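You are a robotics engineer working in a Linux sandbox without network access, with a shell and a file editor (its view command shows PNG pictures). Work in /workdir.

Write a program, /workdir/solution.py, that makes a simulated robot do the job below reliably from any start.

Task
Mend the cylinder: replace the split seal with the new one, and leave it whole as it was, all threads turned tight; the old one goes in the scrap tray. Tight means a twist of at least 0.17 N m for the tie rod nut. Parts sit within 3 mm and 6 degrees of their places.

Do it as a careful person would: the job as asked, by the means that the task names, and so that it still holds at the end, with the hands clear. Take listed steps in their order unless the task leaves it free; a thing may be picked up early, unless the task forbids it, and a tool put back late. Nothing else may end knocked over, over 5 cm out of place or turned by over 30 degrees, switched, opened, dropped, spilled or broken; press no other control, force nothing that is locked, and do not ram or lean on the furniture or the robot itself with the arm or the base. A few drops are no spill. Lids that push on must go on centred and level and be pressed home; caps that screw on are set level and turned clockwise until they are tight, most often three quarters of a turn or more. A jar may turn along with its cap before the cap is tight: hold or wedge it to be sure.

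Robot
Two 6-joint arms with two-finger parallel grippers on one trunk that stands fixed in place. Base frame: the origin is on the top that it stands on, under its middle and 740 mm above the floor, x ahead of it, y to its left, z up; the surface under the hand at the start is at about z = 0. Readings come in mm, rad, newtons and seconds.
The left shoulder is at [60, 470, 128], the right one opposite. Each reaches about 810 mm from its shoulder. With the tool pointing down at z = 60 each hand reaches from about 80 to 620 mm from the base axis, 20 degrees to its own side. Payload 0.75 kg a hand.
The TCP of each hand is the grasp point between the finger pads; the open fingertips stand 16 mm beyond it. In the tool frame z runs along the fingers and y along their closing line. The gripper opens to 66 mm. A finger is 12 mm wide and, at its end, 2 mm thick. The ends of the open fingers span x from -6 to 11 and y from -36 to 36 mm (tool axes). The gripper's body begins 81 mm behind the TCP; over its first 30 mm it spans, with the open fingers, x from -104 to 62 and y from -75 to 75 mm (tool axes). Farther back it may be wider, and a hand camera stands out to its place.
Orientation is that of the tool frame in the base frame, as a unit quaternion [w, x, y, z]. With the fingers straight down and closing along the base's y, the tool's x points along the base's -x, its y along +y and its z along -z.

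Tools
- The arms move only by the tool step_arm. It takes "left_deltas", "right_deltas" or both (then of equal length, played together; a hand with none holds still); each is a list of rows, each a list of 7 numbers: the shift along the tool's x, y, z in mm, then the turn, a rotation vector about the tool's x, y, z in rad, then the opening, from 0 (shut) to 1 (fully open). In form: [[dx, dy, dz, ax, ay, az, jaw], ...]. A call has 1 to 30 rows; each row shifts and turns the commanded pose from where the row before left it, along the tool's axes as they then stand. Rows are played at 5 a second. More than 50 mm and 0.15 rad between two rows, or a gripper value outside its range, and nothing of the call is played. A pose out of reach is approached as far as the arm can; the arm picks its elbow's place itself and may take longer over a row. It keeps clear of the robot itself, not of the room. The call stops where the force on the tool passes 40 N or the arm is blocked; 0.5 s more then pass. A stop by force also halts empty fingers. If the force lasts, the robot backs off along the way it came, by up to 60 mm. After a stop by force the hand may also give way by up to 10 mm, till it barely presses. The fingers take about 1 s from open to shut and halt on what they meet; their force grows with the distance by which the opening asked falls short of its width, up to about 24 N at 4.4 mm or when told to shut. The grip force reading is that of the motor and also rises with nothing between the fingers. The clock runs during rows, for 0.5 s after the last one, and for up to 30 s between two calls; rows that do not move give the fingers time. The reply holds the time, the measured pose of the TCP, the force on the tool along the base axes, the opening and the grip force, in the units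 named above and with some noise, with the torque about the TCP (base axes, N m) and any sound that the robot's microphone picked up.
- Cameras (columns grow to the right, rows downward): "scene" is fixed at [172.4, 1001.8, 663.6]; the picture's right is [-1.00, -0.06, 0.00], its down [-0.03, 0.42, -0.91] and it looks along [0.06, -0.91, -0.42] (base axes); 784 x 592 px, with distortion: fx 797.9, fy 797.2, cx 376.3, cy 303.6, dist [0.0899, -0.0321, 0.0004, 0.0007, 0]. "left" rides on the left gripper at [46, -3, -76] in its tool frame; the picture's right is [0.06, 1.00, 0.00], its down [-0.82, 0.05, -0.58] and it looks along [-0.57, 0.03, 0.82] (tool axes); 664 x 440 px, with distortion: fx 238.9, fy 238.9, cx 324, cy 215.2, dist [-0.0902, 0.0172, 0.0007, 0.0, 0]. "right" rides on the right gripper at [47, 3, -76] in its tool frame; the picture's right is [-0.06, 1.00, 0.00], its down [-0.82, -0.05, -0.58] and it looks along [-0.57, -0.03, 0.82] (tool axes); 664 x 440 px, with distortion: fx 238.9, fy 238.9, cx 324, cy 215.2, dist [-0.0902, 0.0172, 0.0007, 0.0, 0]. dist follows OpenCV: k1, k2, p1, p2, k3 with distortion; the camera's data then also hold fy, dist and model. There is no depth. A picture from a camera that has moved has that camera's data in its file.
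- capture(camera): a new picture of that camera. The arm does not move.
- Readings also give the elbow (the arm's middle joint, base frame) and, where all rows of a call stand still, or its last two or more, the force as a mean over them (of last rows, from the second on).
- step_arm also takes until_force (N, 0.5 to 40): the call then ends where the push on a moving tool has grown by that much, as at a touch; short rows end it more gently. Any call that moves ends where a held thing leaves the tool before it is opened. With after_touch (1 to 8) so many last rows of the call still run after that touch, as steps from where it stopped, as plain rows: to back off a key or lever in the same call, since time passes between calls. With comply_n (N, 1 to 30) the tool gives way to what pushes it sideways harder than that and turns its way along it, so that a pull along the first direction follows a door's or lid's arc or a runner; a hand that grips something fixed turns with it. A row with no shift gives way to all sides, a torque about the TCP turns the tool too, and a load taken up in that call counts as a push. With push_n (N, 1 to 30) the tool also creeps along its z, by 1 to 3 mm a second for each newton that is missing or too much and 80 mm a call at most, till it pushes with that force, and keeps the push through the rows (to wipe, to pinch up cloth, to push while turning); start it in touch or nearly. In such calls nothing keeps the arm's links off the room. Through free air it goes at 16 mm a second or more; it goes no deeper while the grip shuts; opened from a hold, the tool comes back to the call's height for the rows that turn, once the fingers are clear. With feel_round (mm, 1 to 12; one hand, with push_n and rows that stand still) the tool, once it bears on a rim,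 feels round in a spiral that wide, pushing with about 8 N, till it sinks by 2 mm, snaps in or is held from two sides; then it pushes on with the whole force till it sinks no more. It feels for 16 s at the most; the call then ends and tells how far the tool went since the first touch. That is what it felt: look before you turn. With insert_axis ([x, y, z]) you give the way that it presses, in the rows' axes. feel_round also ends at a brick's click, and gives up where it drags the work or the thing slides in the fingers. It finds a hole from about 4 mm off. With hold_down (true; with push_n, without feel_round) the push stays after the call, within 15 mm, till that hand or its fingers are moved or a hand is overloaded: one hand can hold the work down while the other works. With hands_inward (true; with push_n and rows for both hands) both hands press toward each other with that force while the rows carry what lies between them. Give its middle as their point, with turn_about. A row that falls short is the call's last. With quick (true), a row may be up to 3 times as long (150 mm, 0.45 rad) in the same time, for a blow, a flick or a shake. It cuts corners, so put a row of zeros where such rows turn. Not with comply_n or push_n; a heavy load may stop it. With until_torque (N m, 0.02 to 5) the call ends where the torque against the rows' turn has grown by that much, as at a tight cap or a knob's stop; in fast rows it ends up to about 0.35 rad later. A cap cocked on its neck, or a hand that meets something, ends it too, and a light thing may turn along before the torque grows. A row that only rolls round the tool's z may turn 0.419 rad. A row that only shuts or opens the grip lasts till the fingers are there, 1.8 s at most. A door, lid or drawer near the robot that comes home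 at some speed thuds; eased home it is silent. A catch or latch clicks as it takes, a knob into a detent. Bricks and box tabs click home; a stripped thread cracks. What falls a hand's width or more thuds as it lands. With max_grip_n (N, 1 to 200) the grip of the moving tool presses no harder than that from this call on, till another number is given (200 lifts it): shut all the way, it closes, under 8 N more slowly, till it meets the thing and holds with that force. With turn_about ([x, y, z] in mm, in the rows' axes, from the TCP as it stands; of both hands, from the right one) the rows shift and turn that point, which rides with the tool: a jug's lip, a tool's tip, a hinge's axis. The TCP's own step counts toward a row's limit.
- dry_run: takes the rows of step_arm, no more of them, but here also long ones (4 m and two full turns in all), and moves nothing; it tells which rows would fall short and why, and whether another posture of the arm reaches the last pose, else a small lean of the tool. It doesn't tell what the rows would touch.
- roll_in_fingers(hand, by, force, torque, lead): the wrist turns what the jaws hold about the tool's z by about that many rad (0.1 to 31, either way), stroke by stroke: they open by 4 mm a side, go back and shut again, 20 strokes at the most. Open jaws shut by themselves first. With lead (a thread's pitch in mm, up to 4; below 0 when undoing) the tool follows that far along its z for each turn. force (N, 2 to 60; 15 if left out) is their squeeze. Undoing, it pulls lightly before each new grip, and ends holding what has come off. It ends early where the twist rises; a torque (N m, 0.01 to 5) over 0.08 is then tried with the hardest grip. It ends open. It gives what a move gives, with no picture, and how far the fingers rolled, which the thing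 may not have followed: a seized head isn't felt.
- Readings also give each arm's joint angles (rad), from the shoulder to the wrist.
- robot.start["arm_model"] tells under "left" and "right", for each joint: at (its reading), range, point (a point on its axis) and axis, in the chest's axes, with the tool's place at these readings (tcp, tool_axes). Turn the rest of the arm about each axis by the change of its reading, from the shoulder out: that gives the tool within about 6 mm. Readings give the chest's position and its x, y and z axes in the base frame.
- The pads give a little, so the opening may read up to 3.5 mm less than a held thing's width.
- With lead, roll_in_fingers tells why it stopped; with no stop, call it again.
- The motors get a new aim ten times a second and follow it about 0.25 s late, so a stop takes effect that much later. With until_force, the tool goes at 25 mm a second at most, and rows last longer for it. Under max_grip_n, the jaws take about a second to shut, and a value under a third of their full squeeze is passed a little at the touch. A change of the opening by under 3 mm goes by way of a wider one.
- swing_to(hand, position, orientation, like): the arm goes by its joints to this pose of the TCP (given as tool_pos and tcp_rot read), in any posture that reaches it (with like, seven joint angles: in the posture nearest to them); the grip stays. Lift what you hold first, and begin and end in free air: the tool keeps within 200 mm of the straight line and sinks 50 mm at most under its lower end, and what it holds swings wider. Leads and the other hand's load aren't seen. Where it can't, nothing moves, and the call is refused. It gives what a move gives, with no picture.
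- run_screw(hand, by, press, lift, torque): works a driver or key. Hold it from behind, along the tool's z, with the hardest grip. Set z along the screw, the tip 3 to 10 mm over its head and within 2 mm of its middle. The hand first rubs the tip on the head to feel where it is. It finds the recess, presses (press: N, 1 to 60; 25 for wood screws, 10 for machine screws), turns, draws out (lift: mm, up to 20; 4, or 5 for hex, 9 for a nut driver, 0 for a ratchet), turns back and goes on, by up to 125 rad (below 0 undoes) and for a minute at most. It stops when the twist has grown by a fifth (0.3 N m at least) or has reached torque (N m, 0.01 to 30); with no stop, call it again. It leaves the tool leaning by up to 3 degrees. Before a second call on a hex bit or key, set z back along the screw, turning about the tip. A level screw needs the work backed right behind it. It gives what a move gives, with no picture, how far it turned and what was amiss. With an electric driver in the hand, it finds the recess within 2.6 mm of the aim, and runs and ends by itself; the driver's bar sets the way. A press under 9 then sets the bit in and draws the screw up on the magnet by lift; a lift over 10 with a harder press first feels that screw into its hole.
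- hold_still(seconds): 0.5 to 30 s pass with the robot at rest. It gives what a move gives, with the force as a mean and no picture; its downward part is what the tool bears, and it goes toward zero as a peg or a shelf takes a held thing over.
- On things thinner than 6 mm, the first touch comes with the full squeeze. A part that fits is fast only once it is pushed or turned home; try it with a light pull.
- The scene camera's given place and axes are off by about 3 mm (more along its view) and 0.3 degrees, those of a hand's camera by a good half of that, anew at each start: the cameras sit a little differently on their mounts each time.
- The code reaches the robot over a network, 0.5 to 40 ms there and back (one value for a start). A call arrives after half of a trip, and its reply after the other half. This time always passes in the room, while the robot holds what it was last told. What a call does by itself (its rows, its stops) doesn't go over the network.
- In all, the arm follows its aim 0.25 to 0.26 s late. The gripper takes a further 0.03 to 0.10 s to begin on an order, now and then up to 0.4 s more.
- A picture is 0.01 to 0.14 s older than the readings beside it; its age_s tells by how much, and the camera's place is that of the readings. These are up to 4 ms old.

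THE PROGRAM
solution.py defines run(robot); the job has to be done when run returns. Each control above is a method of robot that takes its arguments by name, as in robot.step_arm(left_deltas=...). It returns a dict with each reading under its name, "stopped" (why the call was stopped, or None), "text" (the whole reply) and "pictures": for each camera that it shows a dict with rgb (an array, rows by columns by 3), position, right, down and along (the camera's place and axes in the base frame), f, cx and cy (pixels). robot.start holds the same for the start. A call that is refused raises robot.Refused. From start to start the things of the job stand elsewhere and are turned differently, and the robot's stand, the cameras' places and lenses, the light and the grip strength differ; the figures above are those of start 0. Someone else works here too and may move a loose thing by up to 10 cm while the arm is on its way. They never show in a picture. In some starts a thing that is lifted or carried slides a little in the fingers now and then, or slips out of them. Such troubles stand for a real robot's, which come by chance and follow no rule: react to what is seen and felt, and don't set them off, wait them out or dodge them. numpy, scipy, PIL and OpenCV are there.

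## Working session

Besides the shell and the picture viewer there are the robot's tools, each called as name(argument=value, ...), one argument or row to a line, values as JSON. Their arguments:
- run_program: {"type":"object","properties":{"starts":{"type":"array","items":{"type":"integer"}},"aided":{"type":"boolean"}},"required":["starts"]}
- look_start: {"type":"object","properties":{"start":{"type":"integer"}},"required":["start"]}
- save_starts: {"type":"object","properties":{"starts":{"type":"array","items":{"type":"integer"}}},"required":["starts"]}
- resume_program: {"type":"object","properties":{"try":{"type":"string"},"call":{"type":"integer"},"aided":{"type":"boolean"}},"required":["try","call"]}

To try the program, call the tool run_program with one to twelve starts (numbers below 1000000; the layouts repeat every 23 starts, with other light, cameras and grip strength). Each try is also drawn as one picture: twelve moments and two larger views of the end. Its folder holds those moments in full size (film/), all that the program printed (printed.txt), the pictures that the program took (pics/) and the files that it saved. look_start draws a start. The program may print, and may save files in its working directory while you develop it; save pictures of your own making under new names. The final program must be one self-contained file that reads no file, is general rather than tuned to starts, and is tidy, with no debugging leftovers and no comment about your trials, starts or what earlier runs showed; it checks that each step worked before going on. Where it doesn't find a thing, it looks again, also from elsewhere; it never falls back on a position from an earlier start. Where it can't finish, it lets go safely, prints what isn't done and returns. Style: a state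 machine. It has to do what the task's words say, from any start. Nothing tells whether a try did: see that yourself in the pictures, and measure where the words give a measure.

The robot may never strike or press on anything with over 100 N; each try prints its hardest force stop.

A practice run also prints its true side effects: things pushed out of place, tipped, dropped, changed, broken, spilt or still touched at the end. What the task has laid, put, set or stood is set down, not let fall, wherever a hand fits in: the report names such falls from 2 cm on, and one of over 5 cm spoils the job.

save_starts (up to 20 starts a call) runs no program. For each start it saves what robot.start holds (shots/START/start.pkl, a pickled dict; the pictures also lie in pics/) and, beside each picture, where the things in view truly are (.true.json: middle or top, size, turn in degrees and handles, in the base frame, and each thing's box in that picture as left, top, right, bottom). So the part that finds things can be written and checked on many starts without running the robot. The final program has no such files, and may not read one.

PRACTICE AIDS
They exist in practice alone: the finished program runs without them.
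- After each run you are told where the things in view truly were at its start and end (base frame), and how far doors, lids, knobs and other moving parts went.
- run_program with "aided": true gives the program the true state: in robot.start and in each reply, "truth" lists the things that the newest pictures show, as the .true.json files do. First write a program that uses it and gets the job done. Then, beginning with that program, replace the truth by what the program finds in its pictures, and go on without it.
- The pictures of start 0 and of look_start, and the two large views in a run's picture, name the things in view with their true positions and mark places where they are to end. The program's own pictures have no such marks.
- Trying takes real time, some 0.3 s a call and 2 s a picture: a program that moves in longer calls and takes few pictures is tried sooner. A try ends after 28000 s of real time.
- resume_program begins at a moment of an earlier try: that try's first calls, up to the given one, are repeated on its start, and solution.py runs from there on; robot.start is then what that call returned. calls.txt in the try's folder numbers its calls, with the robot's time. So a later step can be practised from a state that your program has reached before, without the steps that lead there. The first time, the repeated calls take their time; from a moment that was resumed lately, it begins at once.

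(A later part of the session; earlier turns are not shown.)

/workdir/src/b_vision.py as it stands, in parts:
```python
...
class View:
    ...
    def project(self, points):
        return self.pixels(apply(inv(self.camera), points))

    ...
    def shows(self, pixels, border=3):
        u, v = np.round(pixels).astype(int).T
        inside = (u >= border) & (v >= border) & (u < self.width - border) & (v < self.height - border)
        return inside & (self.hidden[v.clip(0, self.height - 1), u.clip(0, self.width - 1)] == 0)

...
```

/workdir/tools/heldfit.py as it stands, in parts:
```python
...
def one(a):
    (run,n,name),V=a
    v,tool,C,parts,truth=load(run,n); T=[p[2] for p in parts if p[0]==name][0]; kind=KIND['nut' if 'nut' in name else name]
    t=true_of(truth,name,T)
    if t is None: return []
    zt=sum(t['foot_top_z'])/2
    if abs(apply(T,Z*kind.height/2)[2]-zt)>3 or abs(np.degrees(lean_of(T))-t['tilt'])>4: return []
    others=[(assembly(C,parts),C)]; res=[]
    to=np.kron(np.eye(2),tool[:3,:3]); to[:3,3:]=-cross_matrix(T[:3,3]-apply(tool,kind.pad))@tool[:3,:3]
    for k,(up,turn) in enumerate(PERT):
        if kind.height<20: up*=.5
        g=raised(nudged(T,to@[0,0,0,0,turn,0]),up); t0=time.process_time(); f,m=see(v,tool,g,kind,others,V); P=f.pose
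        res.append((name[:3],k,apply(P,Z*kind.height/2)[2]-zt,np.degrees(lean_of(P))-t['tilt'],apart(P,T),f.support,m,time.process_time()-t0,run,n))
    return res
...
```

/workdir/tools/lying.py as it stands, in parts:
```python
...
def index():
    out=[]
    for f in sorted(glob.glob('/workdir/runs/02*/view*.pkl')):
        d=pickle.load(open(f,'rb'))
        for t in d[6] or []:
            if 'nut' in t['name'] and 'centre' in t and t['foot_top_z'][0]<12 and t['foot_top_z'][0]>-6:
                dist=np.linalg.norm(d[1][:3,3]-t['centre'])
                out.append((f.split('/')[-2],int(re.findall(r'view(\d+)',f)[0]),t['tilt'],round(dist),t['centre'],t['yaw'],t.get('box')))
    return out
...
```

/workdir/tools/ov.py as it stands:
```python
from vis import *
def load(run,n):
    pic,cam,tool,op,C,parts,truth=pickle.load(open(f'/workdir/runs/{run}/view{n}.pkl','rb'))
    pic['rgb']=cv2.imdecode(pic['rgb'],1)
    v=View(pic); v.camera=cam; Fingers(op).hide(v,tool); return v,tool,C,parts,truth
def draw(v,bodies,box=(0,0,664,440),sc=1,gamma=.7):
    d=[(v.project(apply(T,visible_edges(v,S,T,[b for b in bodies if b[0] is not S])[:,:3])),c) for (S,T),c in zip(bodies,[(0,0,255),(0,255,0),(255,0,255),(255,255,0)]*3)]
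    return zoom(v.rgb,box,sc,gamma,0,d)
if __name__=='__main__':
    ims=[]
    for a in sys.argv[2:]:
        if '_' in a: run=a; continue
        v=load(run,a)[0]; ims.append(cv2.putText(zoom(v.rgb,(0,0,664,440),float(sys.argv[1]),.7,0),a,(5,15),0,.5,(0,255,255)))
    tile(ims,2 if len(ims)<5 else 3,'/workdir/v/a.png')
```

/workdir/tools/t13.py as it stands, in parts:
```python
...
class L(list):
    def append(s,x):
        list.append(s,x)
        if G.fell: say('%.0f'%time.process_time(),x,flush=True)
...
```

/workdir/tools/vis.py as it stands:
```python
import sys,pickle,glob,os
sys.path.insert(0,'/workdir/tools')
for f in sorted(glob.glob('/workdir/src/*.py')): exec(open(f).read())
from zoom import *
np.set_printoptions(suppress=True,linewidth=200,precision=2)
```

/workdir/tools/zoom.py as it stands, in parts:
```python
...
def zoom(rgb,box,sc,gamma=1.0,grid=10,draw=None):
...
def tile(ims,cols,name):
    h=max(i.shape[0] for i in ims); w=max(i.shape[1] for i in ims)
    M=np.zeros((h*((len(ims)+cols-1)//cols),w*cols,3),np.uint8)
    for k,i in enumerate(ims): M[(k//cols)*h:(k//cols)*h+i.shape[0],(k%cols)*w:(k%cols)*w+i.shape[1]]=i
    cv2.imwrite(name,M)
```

```bash
cd /workdir; for s in 26 27; do echo "--- $s"; sed -n '/#### cycle 0/,$p' runs/022_start$s/log.txt | grep "standing\|####\|==\|PRINT\|mounted" | sed -E 's/standing first nut (True|False)( [0-9]+)* /st \1 /; s/ +/ /g; s/ t [0-9.]+ cpu [0-9]+//' | cut -c1-170; done
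```

```text
--- 26
#### cycle 0 b call 68
== LIFT first nut call 73
 PRINT Setback: the first nut has left the fingers.
== RECOVER first nut call 75
== SEARCH first nut call 80
 st True 0.68/25 [263.6 149.2 11.2 68.3 90. ] [([269.0, 158.0], [0.0, 22.0], 163.0, 90)] None
== FETCH first nut call 82
 st True 0.47/59 [264.6 148.5 11. 71.9 90. ] [([269.0, 158.0], [0.0, 22.0], 163.0, 90)] None
 st True 0.89/74 [264.7 148.5 10.5 72.5 90.1] [([269.0, 158.0], [0.0, 22.0], 163.0, 90)] None
== LIFT first nut call 91
== PARK first nut call 93
 st True 0.97/77 [241.7 143.2 0.3 -4.5 0. ] [([243.0, 142.0], [0.0, 22.0], 73.0, 0)] None
== FETCH first nut call 101
 st True 0.42/59 [242.3 141.8 -0.3 -4.5 0. ] [([243.0, 142.0], [0.0, 22.0], 73.0, 0)] None
 st True 0.42/73 [242.1 141.8 0.1 0. 0. ] [([243.0, 142.0], [0.0, 22.0], 73.0, 0)] None
== LIFT first nut call 109
== FIT first nut call 111
#### end 0 b SCREW call 126 failures 1 [([271.0, 27.0], [139.0, 164.0], -66.0, 7)]
== GRIP first nut call 126
== LIFT first nut call 133
#### cycle 1 i call 135
== PARK first nut call 135
 st True 1.00/53 [242.4 145.5 0.1 60.7 0. ] [([242.0, 144.0], [0.0, 22.0], -5.0, 0)] None
== FETCH first nut call 142
 st True 1.00/48 [242.4 145.1 0.2 60.7 0. ] [([242.0, 144.0], [0.0, 22.0], -5.0, 0)] None
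 st True 0.98/42 [242.5 145.5 0.7 60.7 0. ] [([242.0, 144.0], [0.0, 22.0], -5.0, 0)] None
== LIFT first nut call 153
== PARK first nut call 155
 st True 1.00/63 [253.5 139.7 11.1 175.7 90. ] [([243.0, 139.0], [-3.0, 25.0], -94.0, 90)] None
== FETCH first nut call 162
 st True 0.95/62 [254. 138.9 11.1 176.2 89.9] [([243.0, 139.0], [-3.0, 25.0], -94.0, 90)] None
 st True 0.94/77 [254.3 139.4 11.9 176.6 89.9] [([243.0, 139.0], [-3.0, 25.0], -94.0, 90)] None
== LIFT first nut call 172
== PARK first nut call 174
 st True 0.94/83 [ 242. 144.2 21.9 -166.2 179.9] [([242.0, 143.0], [0.0, 22.0], -166.0, 180)] None
== SEARCH first nut call 192
 st True 0.60/25 [242.1 144. -0.6 180. 0. ] [([242.0, 143.0], [0.0, 22.0], -166.0, 180)] None
== FETCH first nut call 194
 st True 0.42/60 [ 241.7 142.5 -2.9 -180. 0. ] [([242.0, 143.0], [0.0, 22.0], -166.0, 180)] None
 st True 0.33/75 [ 241.7 142.6 -3. -180. 0. ] [([242.0, 143.0], [0.0, 22.0], -166.0, 180)] None
== LIFT first nut call 205
== FIT first nut call 207
#### end 1 i SCREW call 220 failures 0 [([271.0, 27.0], [140.0, 163.0], 55.0, 180)]
== GRIP first nut call 220
== LIFT first nut call 223
#### cycle 2 o call 225
== LIFT first nut call 229
 PRINT Setback: the first nut has left the fingers.
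== RECOVER first nut call 231
== SEARCH first nut call 236
 mounted first nut 0.00/33 0.12/33 0.11/36 False rise 38.8 [-0.1 0.1 6.6 -0. -0. -0. ] [([271.0, -28.0], [132.0, 154.0], -90.0, 0)] [([243.0, 0.0], [22.0, 174.0], -90.0, 
 st True 0.59/22 [407.6 128.1 -0.9 -0. 0. ] [([408.0, 128.0], [0.0, 22.0], 35.0, 180)] None
== FETCH first nut call 238
 st True 0.53/57 [409. 128.1 -2.6 0. 0. ] [([408.0, 128.0], [0.0, 22.0], 35.0, 180)] None
 st True 0.62/73 [408.7 128.2 -3.7 0. 0. ] [([408.0, 128.0], [0.0, 22.0], 35.0, 180)] None
== LIFT first nut call 247
== FIT first nut call 249
#### end 2 o SCREW call 259 failures 1 [([271.0, 28.0], [138.0, 160.0], 150.0, 180)]
== SCREW first nut call 259
 PRINT Setback: the fingers shut to 15 mm, not on the first nut.
== RECOVER first nut call 263
== SEARCH first nut call 266
 mounted first nut 0.94/32 0.70/33 0.36/33 True rise 0.0 [ 0.1 0.3 -2.6 -0.2 0. 0. ] [([271.0, 28.0], [132.0, 154.0], 149.0, 180)] [([243.0, 0.0], [22.0, 174.0], -90.0, 0
--- 27
#### cycle 0 o call 71
== LIFT first nut call 75
== FIT first nut call 75
 PRINT Setback: the first nut has left the fingers.
== RECOVER first nut call 78
== SEARCH first nut call 83
 mounted first nut 0.03/33 0.11/36 0.11/36 False rise 36.0 [-0. 0.1 6.6 -0. -0. -0. ] [([215.0, 28.0], [132.0, 154.0], -90.0, 0)] [([243.0, 0.0], [22.0, 174.0], -90.0, 0)
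 st False 0.00/0 [ 271.2 29.4 168. -168.6 0.5] [([215.0, 28.0], [132.0, 154.0], -90.0, 0)] None
 mounted first nut 0.00/26 0.16/25 0.09/23 False rise 36.0 [ 0. 0.1 6.3 -0. 0. -0. ] [([215.0, 28.0], [132.0, 154.0], -90.0, 0)] [([243.0, 0.0], [22.0, 174.0], -90.0, 0)]
 st False 0.30/10 [ 271.2 29.4 168. -168.6 0.5] [([215.0, 28.0], [132.0, 154.0], -90.0, 0)] None
 mounted first nut 0.00/0 0.00/0 0.00/0 False rise 36.0 [0. 0. 0. 0. 0. 0.] [([215.0, 28.0], [132.0, 154.0], -90.0, 0)] [([243.0, 0.0], [22.0, 174.0], -90.0, 0)]
 st True 0.33/21 [-80.3 -65.5 9.9 117.6 90. ] [([215.0, -28.0], [132.0, 154.0], -90.0, 0)] None
== FETCH first nut call 89
 PRINT Setback: neither hand can get at the first nut.
== RECOVER first nut call 89
== SEARCH first nut call 92
 st True 0.48/21 [-37. 59.1 -0.2 90. 0. ] [([215.0, 28.0], [132.0, 154.0], -90.0, 0)] None
== FETCH first nut call 95
 PRINT Setback: neither hand can get at the first nut.
== RECOVER first nut call 95
== SEARCH first nut call 98
 st False 0.15/26 [-37. 59.1 -0.2 90. 0. ] [([215.0, 28.0], [132.0, 154.0], -90.0, 0)] None
 st False 0.33/12 [-37. 59.1 -0.2 90. 0. ] [([215.0, 28.0], [132.0, 154.0], -90.0, 0)] None
 st True 0.37/19 [ 23.1 107.3 11. -120.1 90. ] [([215.0, 28.0], [132.0, 154.0], -90.0, 0)] None
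== FETCH first nut call 106
 st False 0.14/65 [ 23.1 107.3 11. -120.1 90. ] [([215.0, 28.0], [132.0, 154.0], -90.0, 0)] None
 PRINT Setback: the first nut is not as it was last seen.
== SEARCH first nut call 110
 st True 0.26/23 [ 5.3 -103.4 10.8 90.8 90. ] [([215.0, -28.0], [132.0, 154.0], -90.0, 0)] None
== FETCH first nut call 112
 PRINT Setback: neither hand can get at the first nut.
== RECOVER first nut call 112
== SEARCH first nut call 115
 st False 0.05/21 [ 5.3 -103.4 10.8 90.8 90. ] [([215.0, -28.0], [132.0, 154.0], -90.0, 0)] None
 st True 0.38/21 [ 415.4 -194. 11.3 115.5 90. ] [([411.0, -183.0], [-5.0, 27.0], 25.0, 90)] None
== FETCH first nut call 120
 st True 1.00/66 [ 416.5 -196. 12.9 114.8 89.9] [([411.0, -183.0], [-5.0, 27.0], 25.0, 90)] None
 st True 0.97/78 [ 416.7 -196.4 12.9 114.3 89.9] [([411.0, -183.0], [-5.0, 27.0], 25.0, 90)] None
== LIFT first nut call 132
== PARK first nut call 134
 st True 0.96/67 [124.1 65.9 10.3 146.7 89.9] [([115.0, 73.0], [-3.0, 25.0], 57.0, 90)] None
== FETCH first nut call 142
 st True 0.98/63 [123.3 66.9 12.1 146.9 90. ] [([115.0, 73.0], [-3.0, 25.0], 57.0, 90)] None
 st True 0.93/80 [123.3 67.1 11.8 146.5 90. ] [([115.0, 73.0], [-3.0, 25.0], 57.0, 90)] None
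== LIFT first nut call 154
== PARK first nut call 156
 st True 1.00/62 [245.8 141.6 12.6 87.4 90. ] [([246.0, 152.0], [-3.0, 25.0], -3.0, 90)] None
== FETCH first nut call 163
 st True 1.00/56 [245.8 141.6 11.7 86.6 89.9] [([246.0, 152.0], [-3.0, 25.0], -3.0, 90)] None
 st True 0.93/75 [245.7 141.8 11.5 86.7 89.9] [([246.0, 152.0], [-3.0, 25.0], -3.0, 90)] None
== LIFT first nut call 180
== PARK first nut call 182
 st True 0.96/77 [246.4 150.4 0.1 -3.1 0. ] [([248.0, 149.0], [0.0, 22.0], -21.0, 0)] None
== FETCH first nut call 190
 st True 1.00/50 [247.7 149.9 1.3 -3.1 0. ] [([248.0, 149.0], [0.0, 22.0], -21.0, 0)] None
 st True 1.00/62 [247.6 150.2 1.3 -3.1 0. ] [([248.0, 149.0], [0.0, 22.0], -21.0, 0)] None
== LIFT first nut call 200
== FIT first nut call 202
#### end 0 o SCREW call 211 failures 5 [([271.0, 28.0], [139.0, 161.0], -82.0, 0)]
== GRIP first nut call 211
== LIFT first nut call 220
#### cycle 1 i call 222
== PARK first nut call 222
 st True 0.98/51 [246.8 214.8 1.2 67.8 0. ] [([247.0, 213.0], [0.0, 22.0], -14.0, 0)] None
== FETCH first nut call 229
 st True 0.96/48 [247.9 214.7 0.9 67.8 0. ] [([247.0, 213.0], [0.0, 22.0], -14.0, 0)] None
 st True 1.00/62 [247.9 215.7 1.5 67.8 0. ] [([247.0, 213.0], [0.0, 22.0], -14.0, 0)] None
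== LIFT first nut call 243
== PARK first nut call 245
 st True 0.97/62 [ 257. 215. 11.4 -177.5 89.9] [([247.0, 213.0], [-3.0, 25.0], -87.0, 90)] None
== FETCH first nut call 252
 st True 0.98/62 [ 258.9 215.2 11.8 -178. 90. ] [([247.0, 213.0], [-3.0, 25.0], -87.0, 90)] None
 st True 0.97/77 [ 258.8 215.8 12.3 -177.1 89.9] [([247.0, 213.0], [-3.0, 25.0], -87.0, 90)] None
== LIFT first nut call 263
== PARK first nut call 265
 st True 0.98/84 [246.7 216.7 22.7 95.9 179.9] [([247.0, 214.0], [0.0, 22.0], -159.0, 180)] None
== SEARCH first nut call 282
 st True 0.72/25 [246.6 216.1 -0.4 90. 0. ] [([247.0, 214.0], [0.0, 22.0], -159.0, 180)] None
== FETCH first nut call 284
 st True 0.96/50 [245.8 216.1 -1.9 90. 0. ] [([247.0, 214.0], [0.0, 22.0], -159.0, 180)] None
 st True 1.00/63 [246.2 216.2 -2. 90. 0. ] [([247.0, 214.0], [0.0, 22.0], -159.0, 180)] None
== LIFT first nut call 295
== FIT first nut call 297
#### end 1 i SCREW call 306 failures 0 [([272.0, 27.0], [140.0, 162.0], 133.0, 179)]
== GRIP first nut call 306
 PRINT Setback: the fingers shut to 15 mm, not on the first nut.
== LIFT first nut call 311
```

```bash
cd /workdir && for s in 28 29; do echo "--- $s"; sed -n '/#### cycle 0/,$p' runs/022_start$s/log.txt | grep "standing\|####\|PRINT\|mounted" | sed -E 's/standing first nut (True|False)( [0-9]+)* /st \1 /; s/ +/ /g; s/ t [0-9.]+ cpu [0-9]+//' | cut -c1-150 | uniq | head -$((s==28?7:44)); done; cd tools; cat > inv1.py <<'EOF'
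from ov import *
import re
ims=[]
for run,lo,hi in (('022_start26',135,260),('022_start27',222,310)):
  k=0
  for n in sorted(int(re.findall(r'view(\d+)',f)[0]) for f in glob.glob(f'/workdir/runs/{run}/view*.pkl')):
    if not lo<=n<=hi: continue
    v,tool,C,parts,truth=load(run,n); T=[p[2] for p in parts if p[0]=='first nut'][0]
    L=[t for t in truth if 'nut' in t['name'] and 'centre' in t and (t['tilt']>170 or t['tilt']<10 and t['foot_top_z'][0]<100)]
    if not L: continue
    t=L[0]; c=np.array(t['centre']); dist=np.linalg.norm(v.camera[:3,3]-c)
    if dist>200 or not v.shows(v.project(c[None]),10)[0]: continue
    if t['tilt']<10:
        k+=1
        if k>3: continue
    u,w=v.project(c[None])[0].round().astype(int); h=int(22*239/dist)
    rgb=np.pad(v.rgb,((100,100),(100,100),(0,0)))
    im=zoom(rgb,(u-h+100,w-h+100,u+h+100,w+h+100),100/h,.55,0)[:200,:200].copy()
    ims.append(cv2.putText(im,f'{run[-2:]} {n} d{dist:.0f} {t["tilt"]}',(3,14),0,.5,(0,255,255)))
tile(ims[:40],8,'/workdir/v/a.png')
EOF
python3 inv1.py
```

```text
--- 28
#### cycle 0 n call 67
 PRINT Setback: the first nut has left the fingers.
 st True 0.72/25 [ 336.8 -106.1 10.9 -2.7 90. ] [([349.0, -103.0], [0.0, 22.0], -91.0, 90)] None
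 PRINT Setback: neither hand can get at the first nut.
 st True 0.40/25 [ 357.7 -98.1 10.7 -147.2 90. ] [([349.0, -103.0], [0.0, 22.0], -91.0, 90)] None
 PRINT Setback: neither hand can get at the first nut.
 st True 0.48/25 [ 356.8 -100.6 10.9 -149.5 90. ] [([349.0, -103.0], [0.0, 22.0], -91.0, 90)] None
--- 29
#### cycle 0 b call 63
 PRINT Setback: the first nut has left the fingers.
 st True 0.56/25 [ 332.1 -322.6 11.1 134.6 90. ] [([325.0, -314.0], [-3.0, 25.0], 39.0, 90)] None
 st True 1.00/56 [ 330.3 -322.7 10.5 128.3 89.9] [([325.0, -314.0], [-3.0, 25.0], 39.0, 90)] None
 st True 1.00/72 [ 330. -322.3 11. 128.4 89.9] [([325.0, -314.0], [-3.0, 25.0], 39.0, 90)] None
 st True 0.93/61 [ 331.9 -320.8 10.7 -68.5 90.1] [([336.0, -330.0], [-3.0, 25.0], -158.0, 90)] None
 st True 0.98/56 [ 331.1 -320.7 11. -68.2 90.1] [([336.0, -330.0], [-3.0, 25.0], -158.0, 90)] None
 st True 0.96/74 [ 330.8 -320.5 10.6 -68.3 90.3] [([336.0, -330.0], [-3.0, 25.0], -158.0, 90)] None
 st True 0.28/74 [ 369.9 -349.3 0.8 90. 0. ] [([370.0, -346.0], [0.0, 22.0], -54.0, 0)] None
 st True 1.00/49 [ 370.2 -348.1 0.7 90. 0. ] [([370.0, -346.0], [0.0, 22.0], -54.0, 0)] None
 st True 0.98/60 [ 370.5 -348.5 0.5 90. 0. ] [([370.0, -346.0], [0.0, 22.0], -54.0, 0)] None
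#### end 0 b SCREW call 141 failures 1 [([271.0, -72.0], [139.0, 161.0], -121.0, 0)]
#### cycle 1 n call 150
 PRINT Setback: the first nut has left the fingers.
 mounted first nut 0.00/16 0.43/14 0.20/15 False rise 41.3 [ 0.1 0. 7.3 -0. 0. 0. ] [([215.0, -72.0], [132.0, 154.0], -90.0, 0)] [([243.0, -100.0], [2
 st True 0.57/23 [280.9 104.5 11.1 34.4 90. ] [([289.0, 110.0], [-5.0, 27.0], 128.0, 90)] None
 st True 1.00/58 [281.1 104.5 11.9 37.8 90. ] [([289.0, 110.0], [-5.0, 27.0], 128.0, 90)] None
 st True 0.95/73 [281. 104.6 11.7 37.9 90.1] [([289.0, 110.0], [-5.0, 27.0], 128.0, 90)] None
 PRINT Setback: the first nut has left the fingers.
 st True 0.68/25 [270.1 96.5 10.9 156.7 90. ] [([259.0, 100.0], [0.0, 22.0], 68.0, 90)] None
 st True 0.98/58 [269.8 97.5 11.8 158.5 90. ] [([259.0, 100.0], [0.0, 22.0], 68.0, 90)] None
 st True 0.99/73 [269.8 98.1 12.1 158.5 90.2] [([259.0, 100.0], [0.0, 22.0], 68.0, 90)] None
 st True 0.92/74 [ 125.2 7.6 0.9 -139.2 0. ] [([124.0, 5.0], [0.0, 22.0], 140.0, 0)] None
 st True 0.88/50 [ 123.4 5. 0.4 -139.2 0. ] [([124.0, 5.0], [0.0, 22.0], 140.0, 0)] None
 st True 0.92/62 [ 123.2 5. 0.4 -139.2 0. ] [([124.0, 5.0], [0.0, 22.0], 140.0, 0)] None
#### end 1 n SCREW call 231 failures 2 [([271.0, -72.0], [139.0, 161.0], -173.0, 0)]
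 PRINT Setback: stopped in row 7 (right hand): the held thing left the tool; the commanded pose is now the measured one.
#### cycle 2 o call 238
 PRINT Setback: the first nut has left the fingers.
 mounted first nut 1.00/33 1.00/33 1.00/33 True rise 5.2 [ 0.6 1. 5.2 -0.2 0.2 0. ] [([271.0, -72.0], [139.0, 161.0], -174.0, 0)] [([243.0, -100.0], [
#### end 2 o SCREW call 251 failures 1 [([271.0, -72.0], [139.0, 161.0], -174.0, 0)]
 mounted first nut 1.00/62 1.00/62 1.00/62 True rise 6.9 [-0. 0.1 6.9 -0.1 0.1 -0. ] [([271.0, -72.0], [139.0, 161.0], -174.0, 0)] [([243.0, -100.0], 
 mounted first nut 0.87/62 0.87/62 0.89/62 True rise 0.0 [-0.3 0.1 0.6 -0.1 -0.1 0. ] [([271.0, -72.0], [132.0, 154.0], 177.0, 0)] [([243.0, -100.0], 
```

View /workdir/v/a.png

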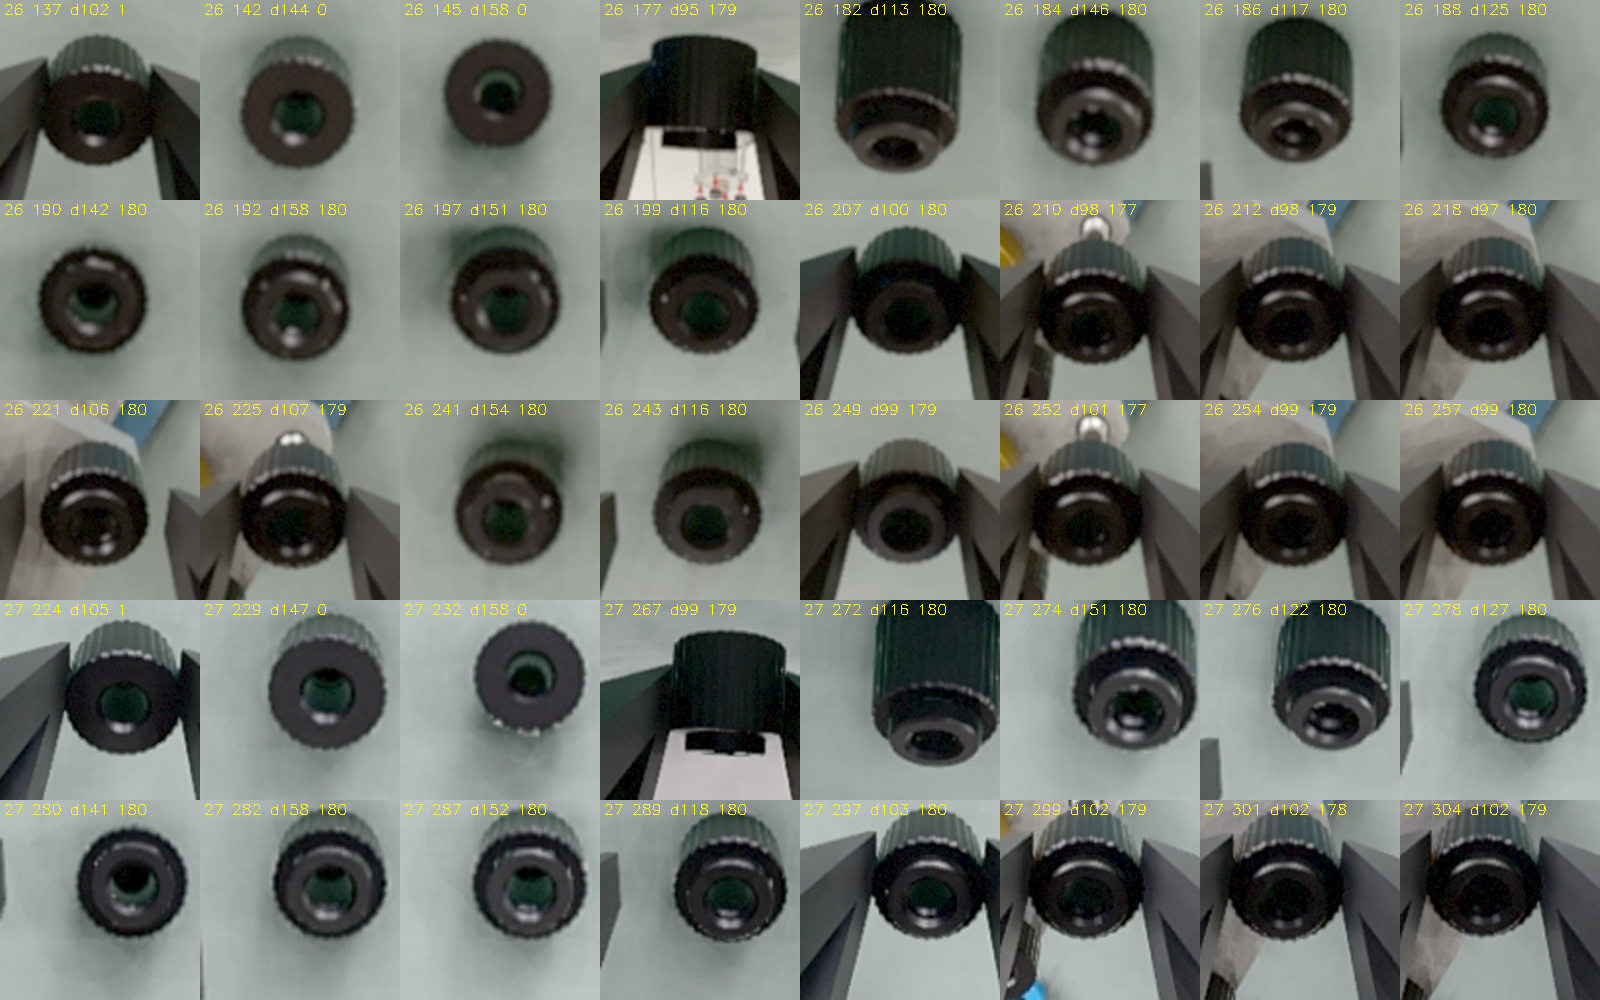

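```bash
cd /workdir && grep -n "" runs/022_start29/log.txt | awk -F: '$1>=118 && $1<=135' | cut -c1-250; echo ...; sed -n '/#### end 1/,/== RECOVER/p' runs/022_start29/log.txt | cut -c1-250; awk '$1>=232 && $1<=241' runs/022_start29/replies.txt | cut -c1-200; grep -B8 "left the fingers" runs/020_start10/log.txt | cut -c1-220 | head -40
```

```text
118:  sight 163 r 0.82/361 fix [-0.1  0.1 -0.1  0.  -0.1 -0. ] at [212.3 -89.9 271. ]
119:  mounted first nut 0.00/16 0.43/14 0.20/15 False rise 41.3 [ 0.1  0.   7.3 -0.   0.   0. ] [([215.0, -72.0], [132.0, 154.0], -90.0, 0)] [([243.0, -100.0], [22.0, 174.0], -90.0, 0)]
120:  standing first nut True 68 63 65 70 95 73 61 52 65 65 81 76 62 67 0.57/23 [280.9 104.5  11.1  34.4  90. ] [([289.0, 110.0], [-5.0, 27.0], 128.0, 90)] None
121:== FETCH first nut call 163 t 318.9 cpu 117
122:  travel r 163 164 [ 255.4 -397.5  300. ] heading 90 q [0.29, -0.48, 1.79, 0.09, 1.82, -1.29] miss [-0.9 -3.   2.1]
123:  travel l 165 167 [297.8 116.1  76.3] heading 34 q [0.72, 0.43, 1.62, 0.58, 1.35, 1.14] miss [ 0.4 -0.4 -1. ]
124:  sight 168 l 0.90/84 fix [-0.9  1.3 -0.1  0.1  0.   0.1] at [297.3 117.   75.3]
125:  standing first nut True 1.00/58 [281.1 104.5  11.9  37.8  90. ] [([289.0, 110.0], [-5.0, 27.0], 128.0, 90)] None
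126:  sight 170 l 0.80/45 fix [-0.2  0.2 -0.2 -0.  -0.  -0. ] at [296.7 116.7  40.3]
127:  standing first nut True 0.95/73 [281.  104.6  11.7  37.9  90.1] [([289.0, 110.0], [-5.0, 27.0], 128.0, 90)] None
128:  settle True 0 [-0.5 -0.5 -1.6 -0.2  0.3 -0.3]
129:  move 171 z 18.0 miss [-0.7  0.  -0.8  0.1 -0.2 -0. ] F [ 2.1 -1.6  4.1]
130:  settle True 3 [-0.1 -0.3 -0.3 -0.2  0.1  0. ]
131:  take 176 22.0 32.5 [-0.5  0.   6.7]
132:== LIFT first nut call 176 t 347.6 cpu 120
133:  sight 178 l  fix [0. 0. 0. 0. 0. 0.] at [296.6 116.7  42.3] load [280.5 104.2  36.6  37.8  90.3] slid [0. 0. 0. 0. 0. 0.] [([259.0, 100.0], [0.0, 22.0], 68.0, 90)]
134:   PRINT Setback: the first nut has left the fingers.
135:   FAILED -> RECOVER
...
#### end 1 n SCREW call 231 failures 2 [([271.0, -72.0], [139.0, 161.0], -173.0, 0)]
== GRIP first nut call 231 t 445.0 cpu 138
  settle True 2 [-0.3  0.   0.6 -0.3  0.9  0. ]
  sight 234 r 0.86/220 fix [-0.   0.  -0.1  0.   0.  -0. ] at [270.9 -72.  166.5]
  settle True 1 [-0.3 -0.4  0.7 -0.5  0.6  0.1]
  take 237 21.8 33.7 [-0.4  0.  11. ]
== LIFT first nut call 237 t 450.4 cpu 138
   ! 238 ['stopped in row 7 (right hand): the held thing left the tool; the commanded pose is now the measured one']
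  move 238 z 194.0 miss [ 0.9 -0.2 -1.  -0.1 -0.2 -0.2] F [3.7 5.  4. ]
   PRINT Setback: stopped in row 7 (right hand): the held thing left the tool; the commanded pose is now the measured one.
   FAILED -> RECOVER
#### cycle 2 o call 238
== LIFT first nut call 242 t 456.1 cpu 138
== FIT first nut call 242 t 456.1 cpu 138
  travel r 242 243 [271.  -72.3 198. ] heading 62 q [1.06, 0.31, 1.25, 0.07, 1.59, -0.05] miss [-0.3 -0.1 -0.4]
  sight 244 r  fix [0. 0. 0. 0. 0. 0.] at [270.7 -72.4 197.5] load [270.7 -72.2 169.6   0.1   0.1] slid [0. 0. 0. 0. 0. 0.] [([271.0, -72.0], [139.0, 161.0], -174.0, 0)]
   PRINT Setback: the first nut has left the fingers.
   FAILED -> RECOVER
== RECOVER first nut call 244 t 458.1 cpu 139
232 446.1 step_arm {'right_deltas': 3} right [267.7, -72.5, 169.6] [0.0, 0.2, -1.5] [-0.17, 0.01, 0.01] 29.1 0.1
233 447.3 step_arm {'right_deltas': 3} right [267.8, -72.4, 169.7] [-0.6, 0.9, -1.6] [-0.11, -0.02, -0.01] 29.1 0.1
234 447.3 capture {'camera': 'right'} right
235 448.7 step_arm {'right_deltas': 3} right [267.7, -72.8, 169.9] [2.6, 2.2, -1.3] [-0.02, 0.12, 0.05] 29.1 0.1
236 449.4 step_arm {'right_deltas': 1} right [267.7, -72.8, 170.0] [-3.0, -4.1, -4.4] [0.24, -0.07, -0.01] 29.1 0.1
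237 450.4 step_arm {'right_deltas': 1} right [267.8, -72.8, 170.1] [0.5, 4.1, 1.4] [-0.15, -0.03, 0.0] 21.8 33.7
238 452.6 step_arm {'right_deltas': 7} right [268.7, -73.1, 196.1] [3.7, 5.0, 4.0] [-0.24, 0.22, -0.01] 0.0 25.7
239 453.6 step_arm {'right_deltas': 2} right [269.5, -74.7, 194.6] [5.5, 12.5, 4.2] [-0.29, 0.09, -0.04] 0.0 26.1
240 454.3 step_arm {'right_deltas': 1} right [269.7, -74.7, 194.4] [0.7, 0.8, 0.4] [0.09, 0.02, -0.02] 0.0 26.2
241 455.2 step_arm {'right_deltas': 1} right [269.1, -75.2, 194.5] [-2.2, -4.6, -4.3] [0.2, -0.23, 0.0] 7.9 0.0
  sight 646 l 0.94/83 fix [-0.1  0.1  0.3 -0.1 -0.  -0. ] at [312.7 140.3  41.6]
  standing nut 3 True 0.98/63 [ 312.9  138.2    0.6 -146.6    0. ] [([314.0, 136.0], [0.0, 22.0], -123.0, 0)] None
  settle True 2 [-0.3 -0.2 -1.2 -0.2 -0.7 -0.2]
  move 649 z 27.6 miss [ 0.1  1.9 -1.  -0.   0.2 -0.2] F [-1.4  0.3  3.8]
  settle True 1 [-0.2  0.2 -1.1 -0.3 -0.1  0.3]
  take 652 22.1 33.3 [0.  0.  8.8]
== LIFT nut 3 call 652 t 1085.1 cpu 125
  sight 654 l  fix [0. 0. 0. 0. 0. 0.] at [312.  138.9  63.6] load [ 311.9  138.9   37.7 -147.1    0.3] slid [0. 0. 0. 0. 0. 0.] [([331.0, 164.0], [-3.0, 25.0], 143.0, 90)]
   PRINT lift: the nut 3 has left the fingers
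```

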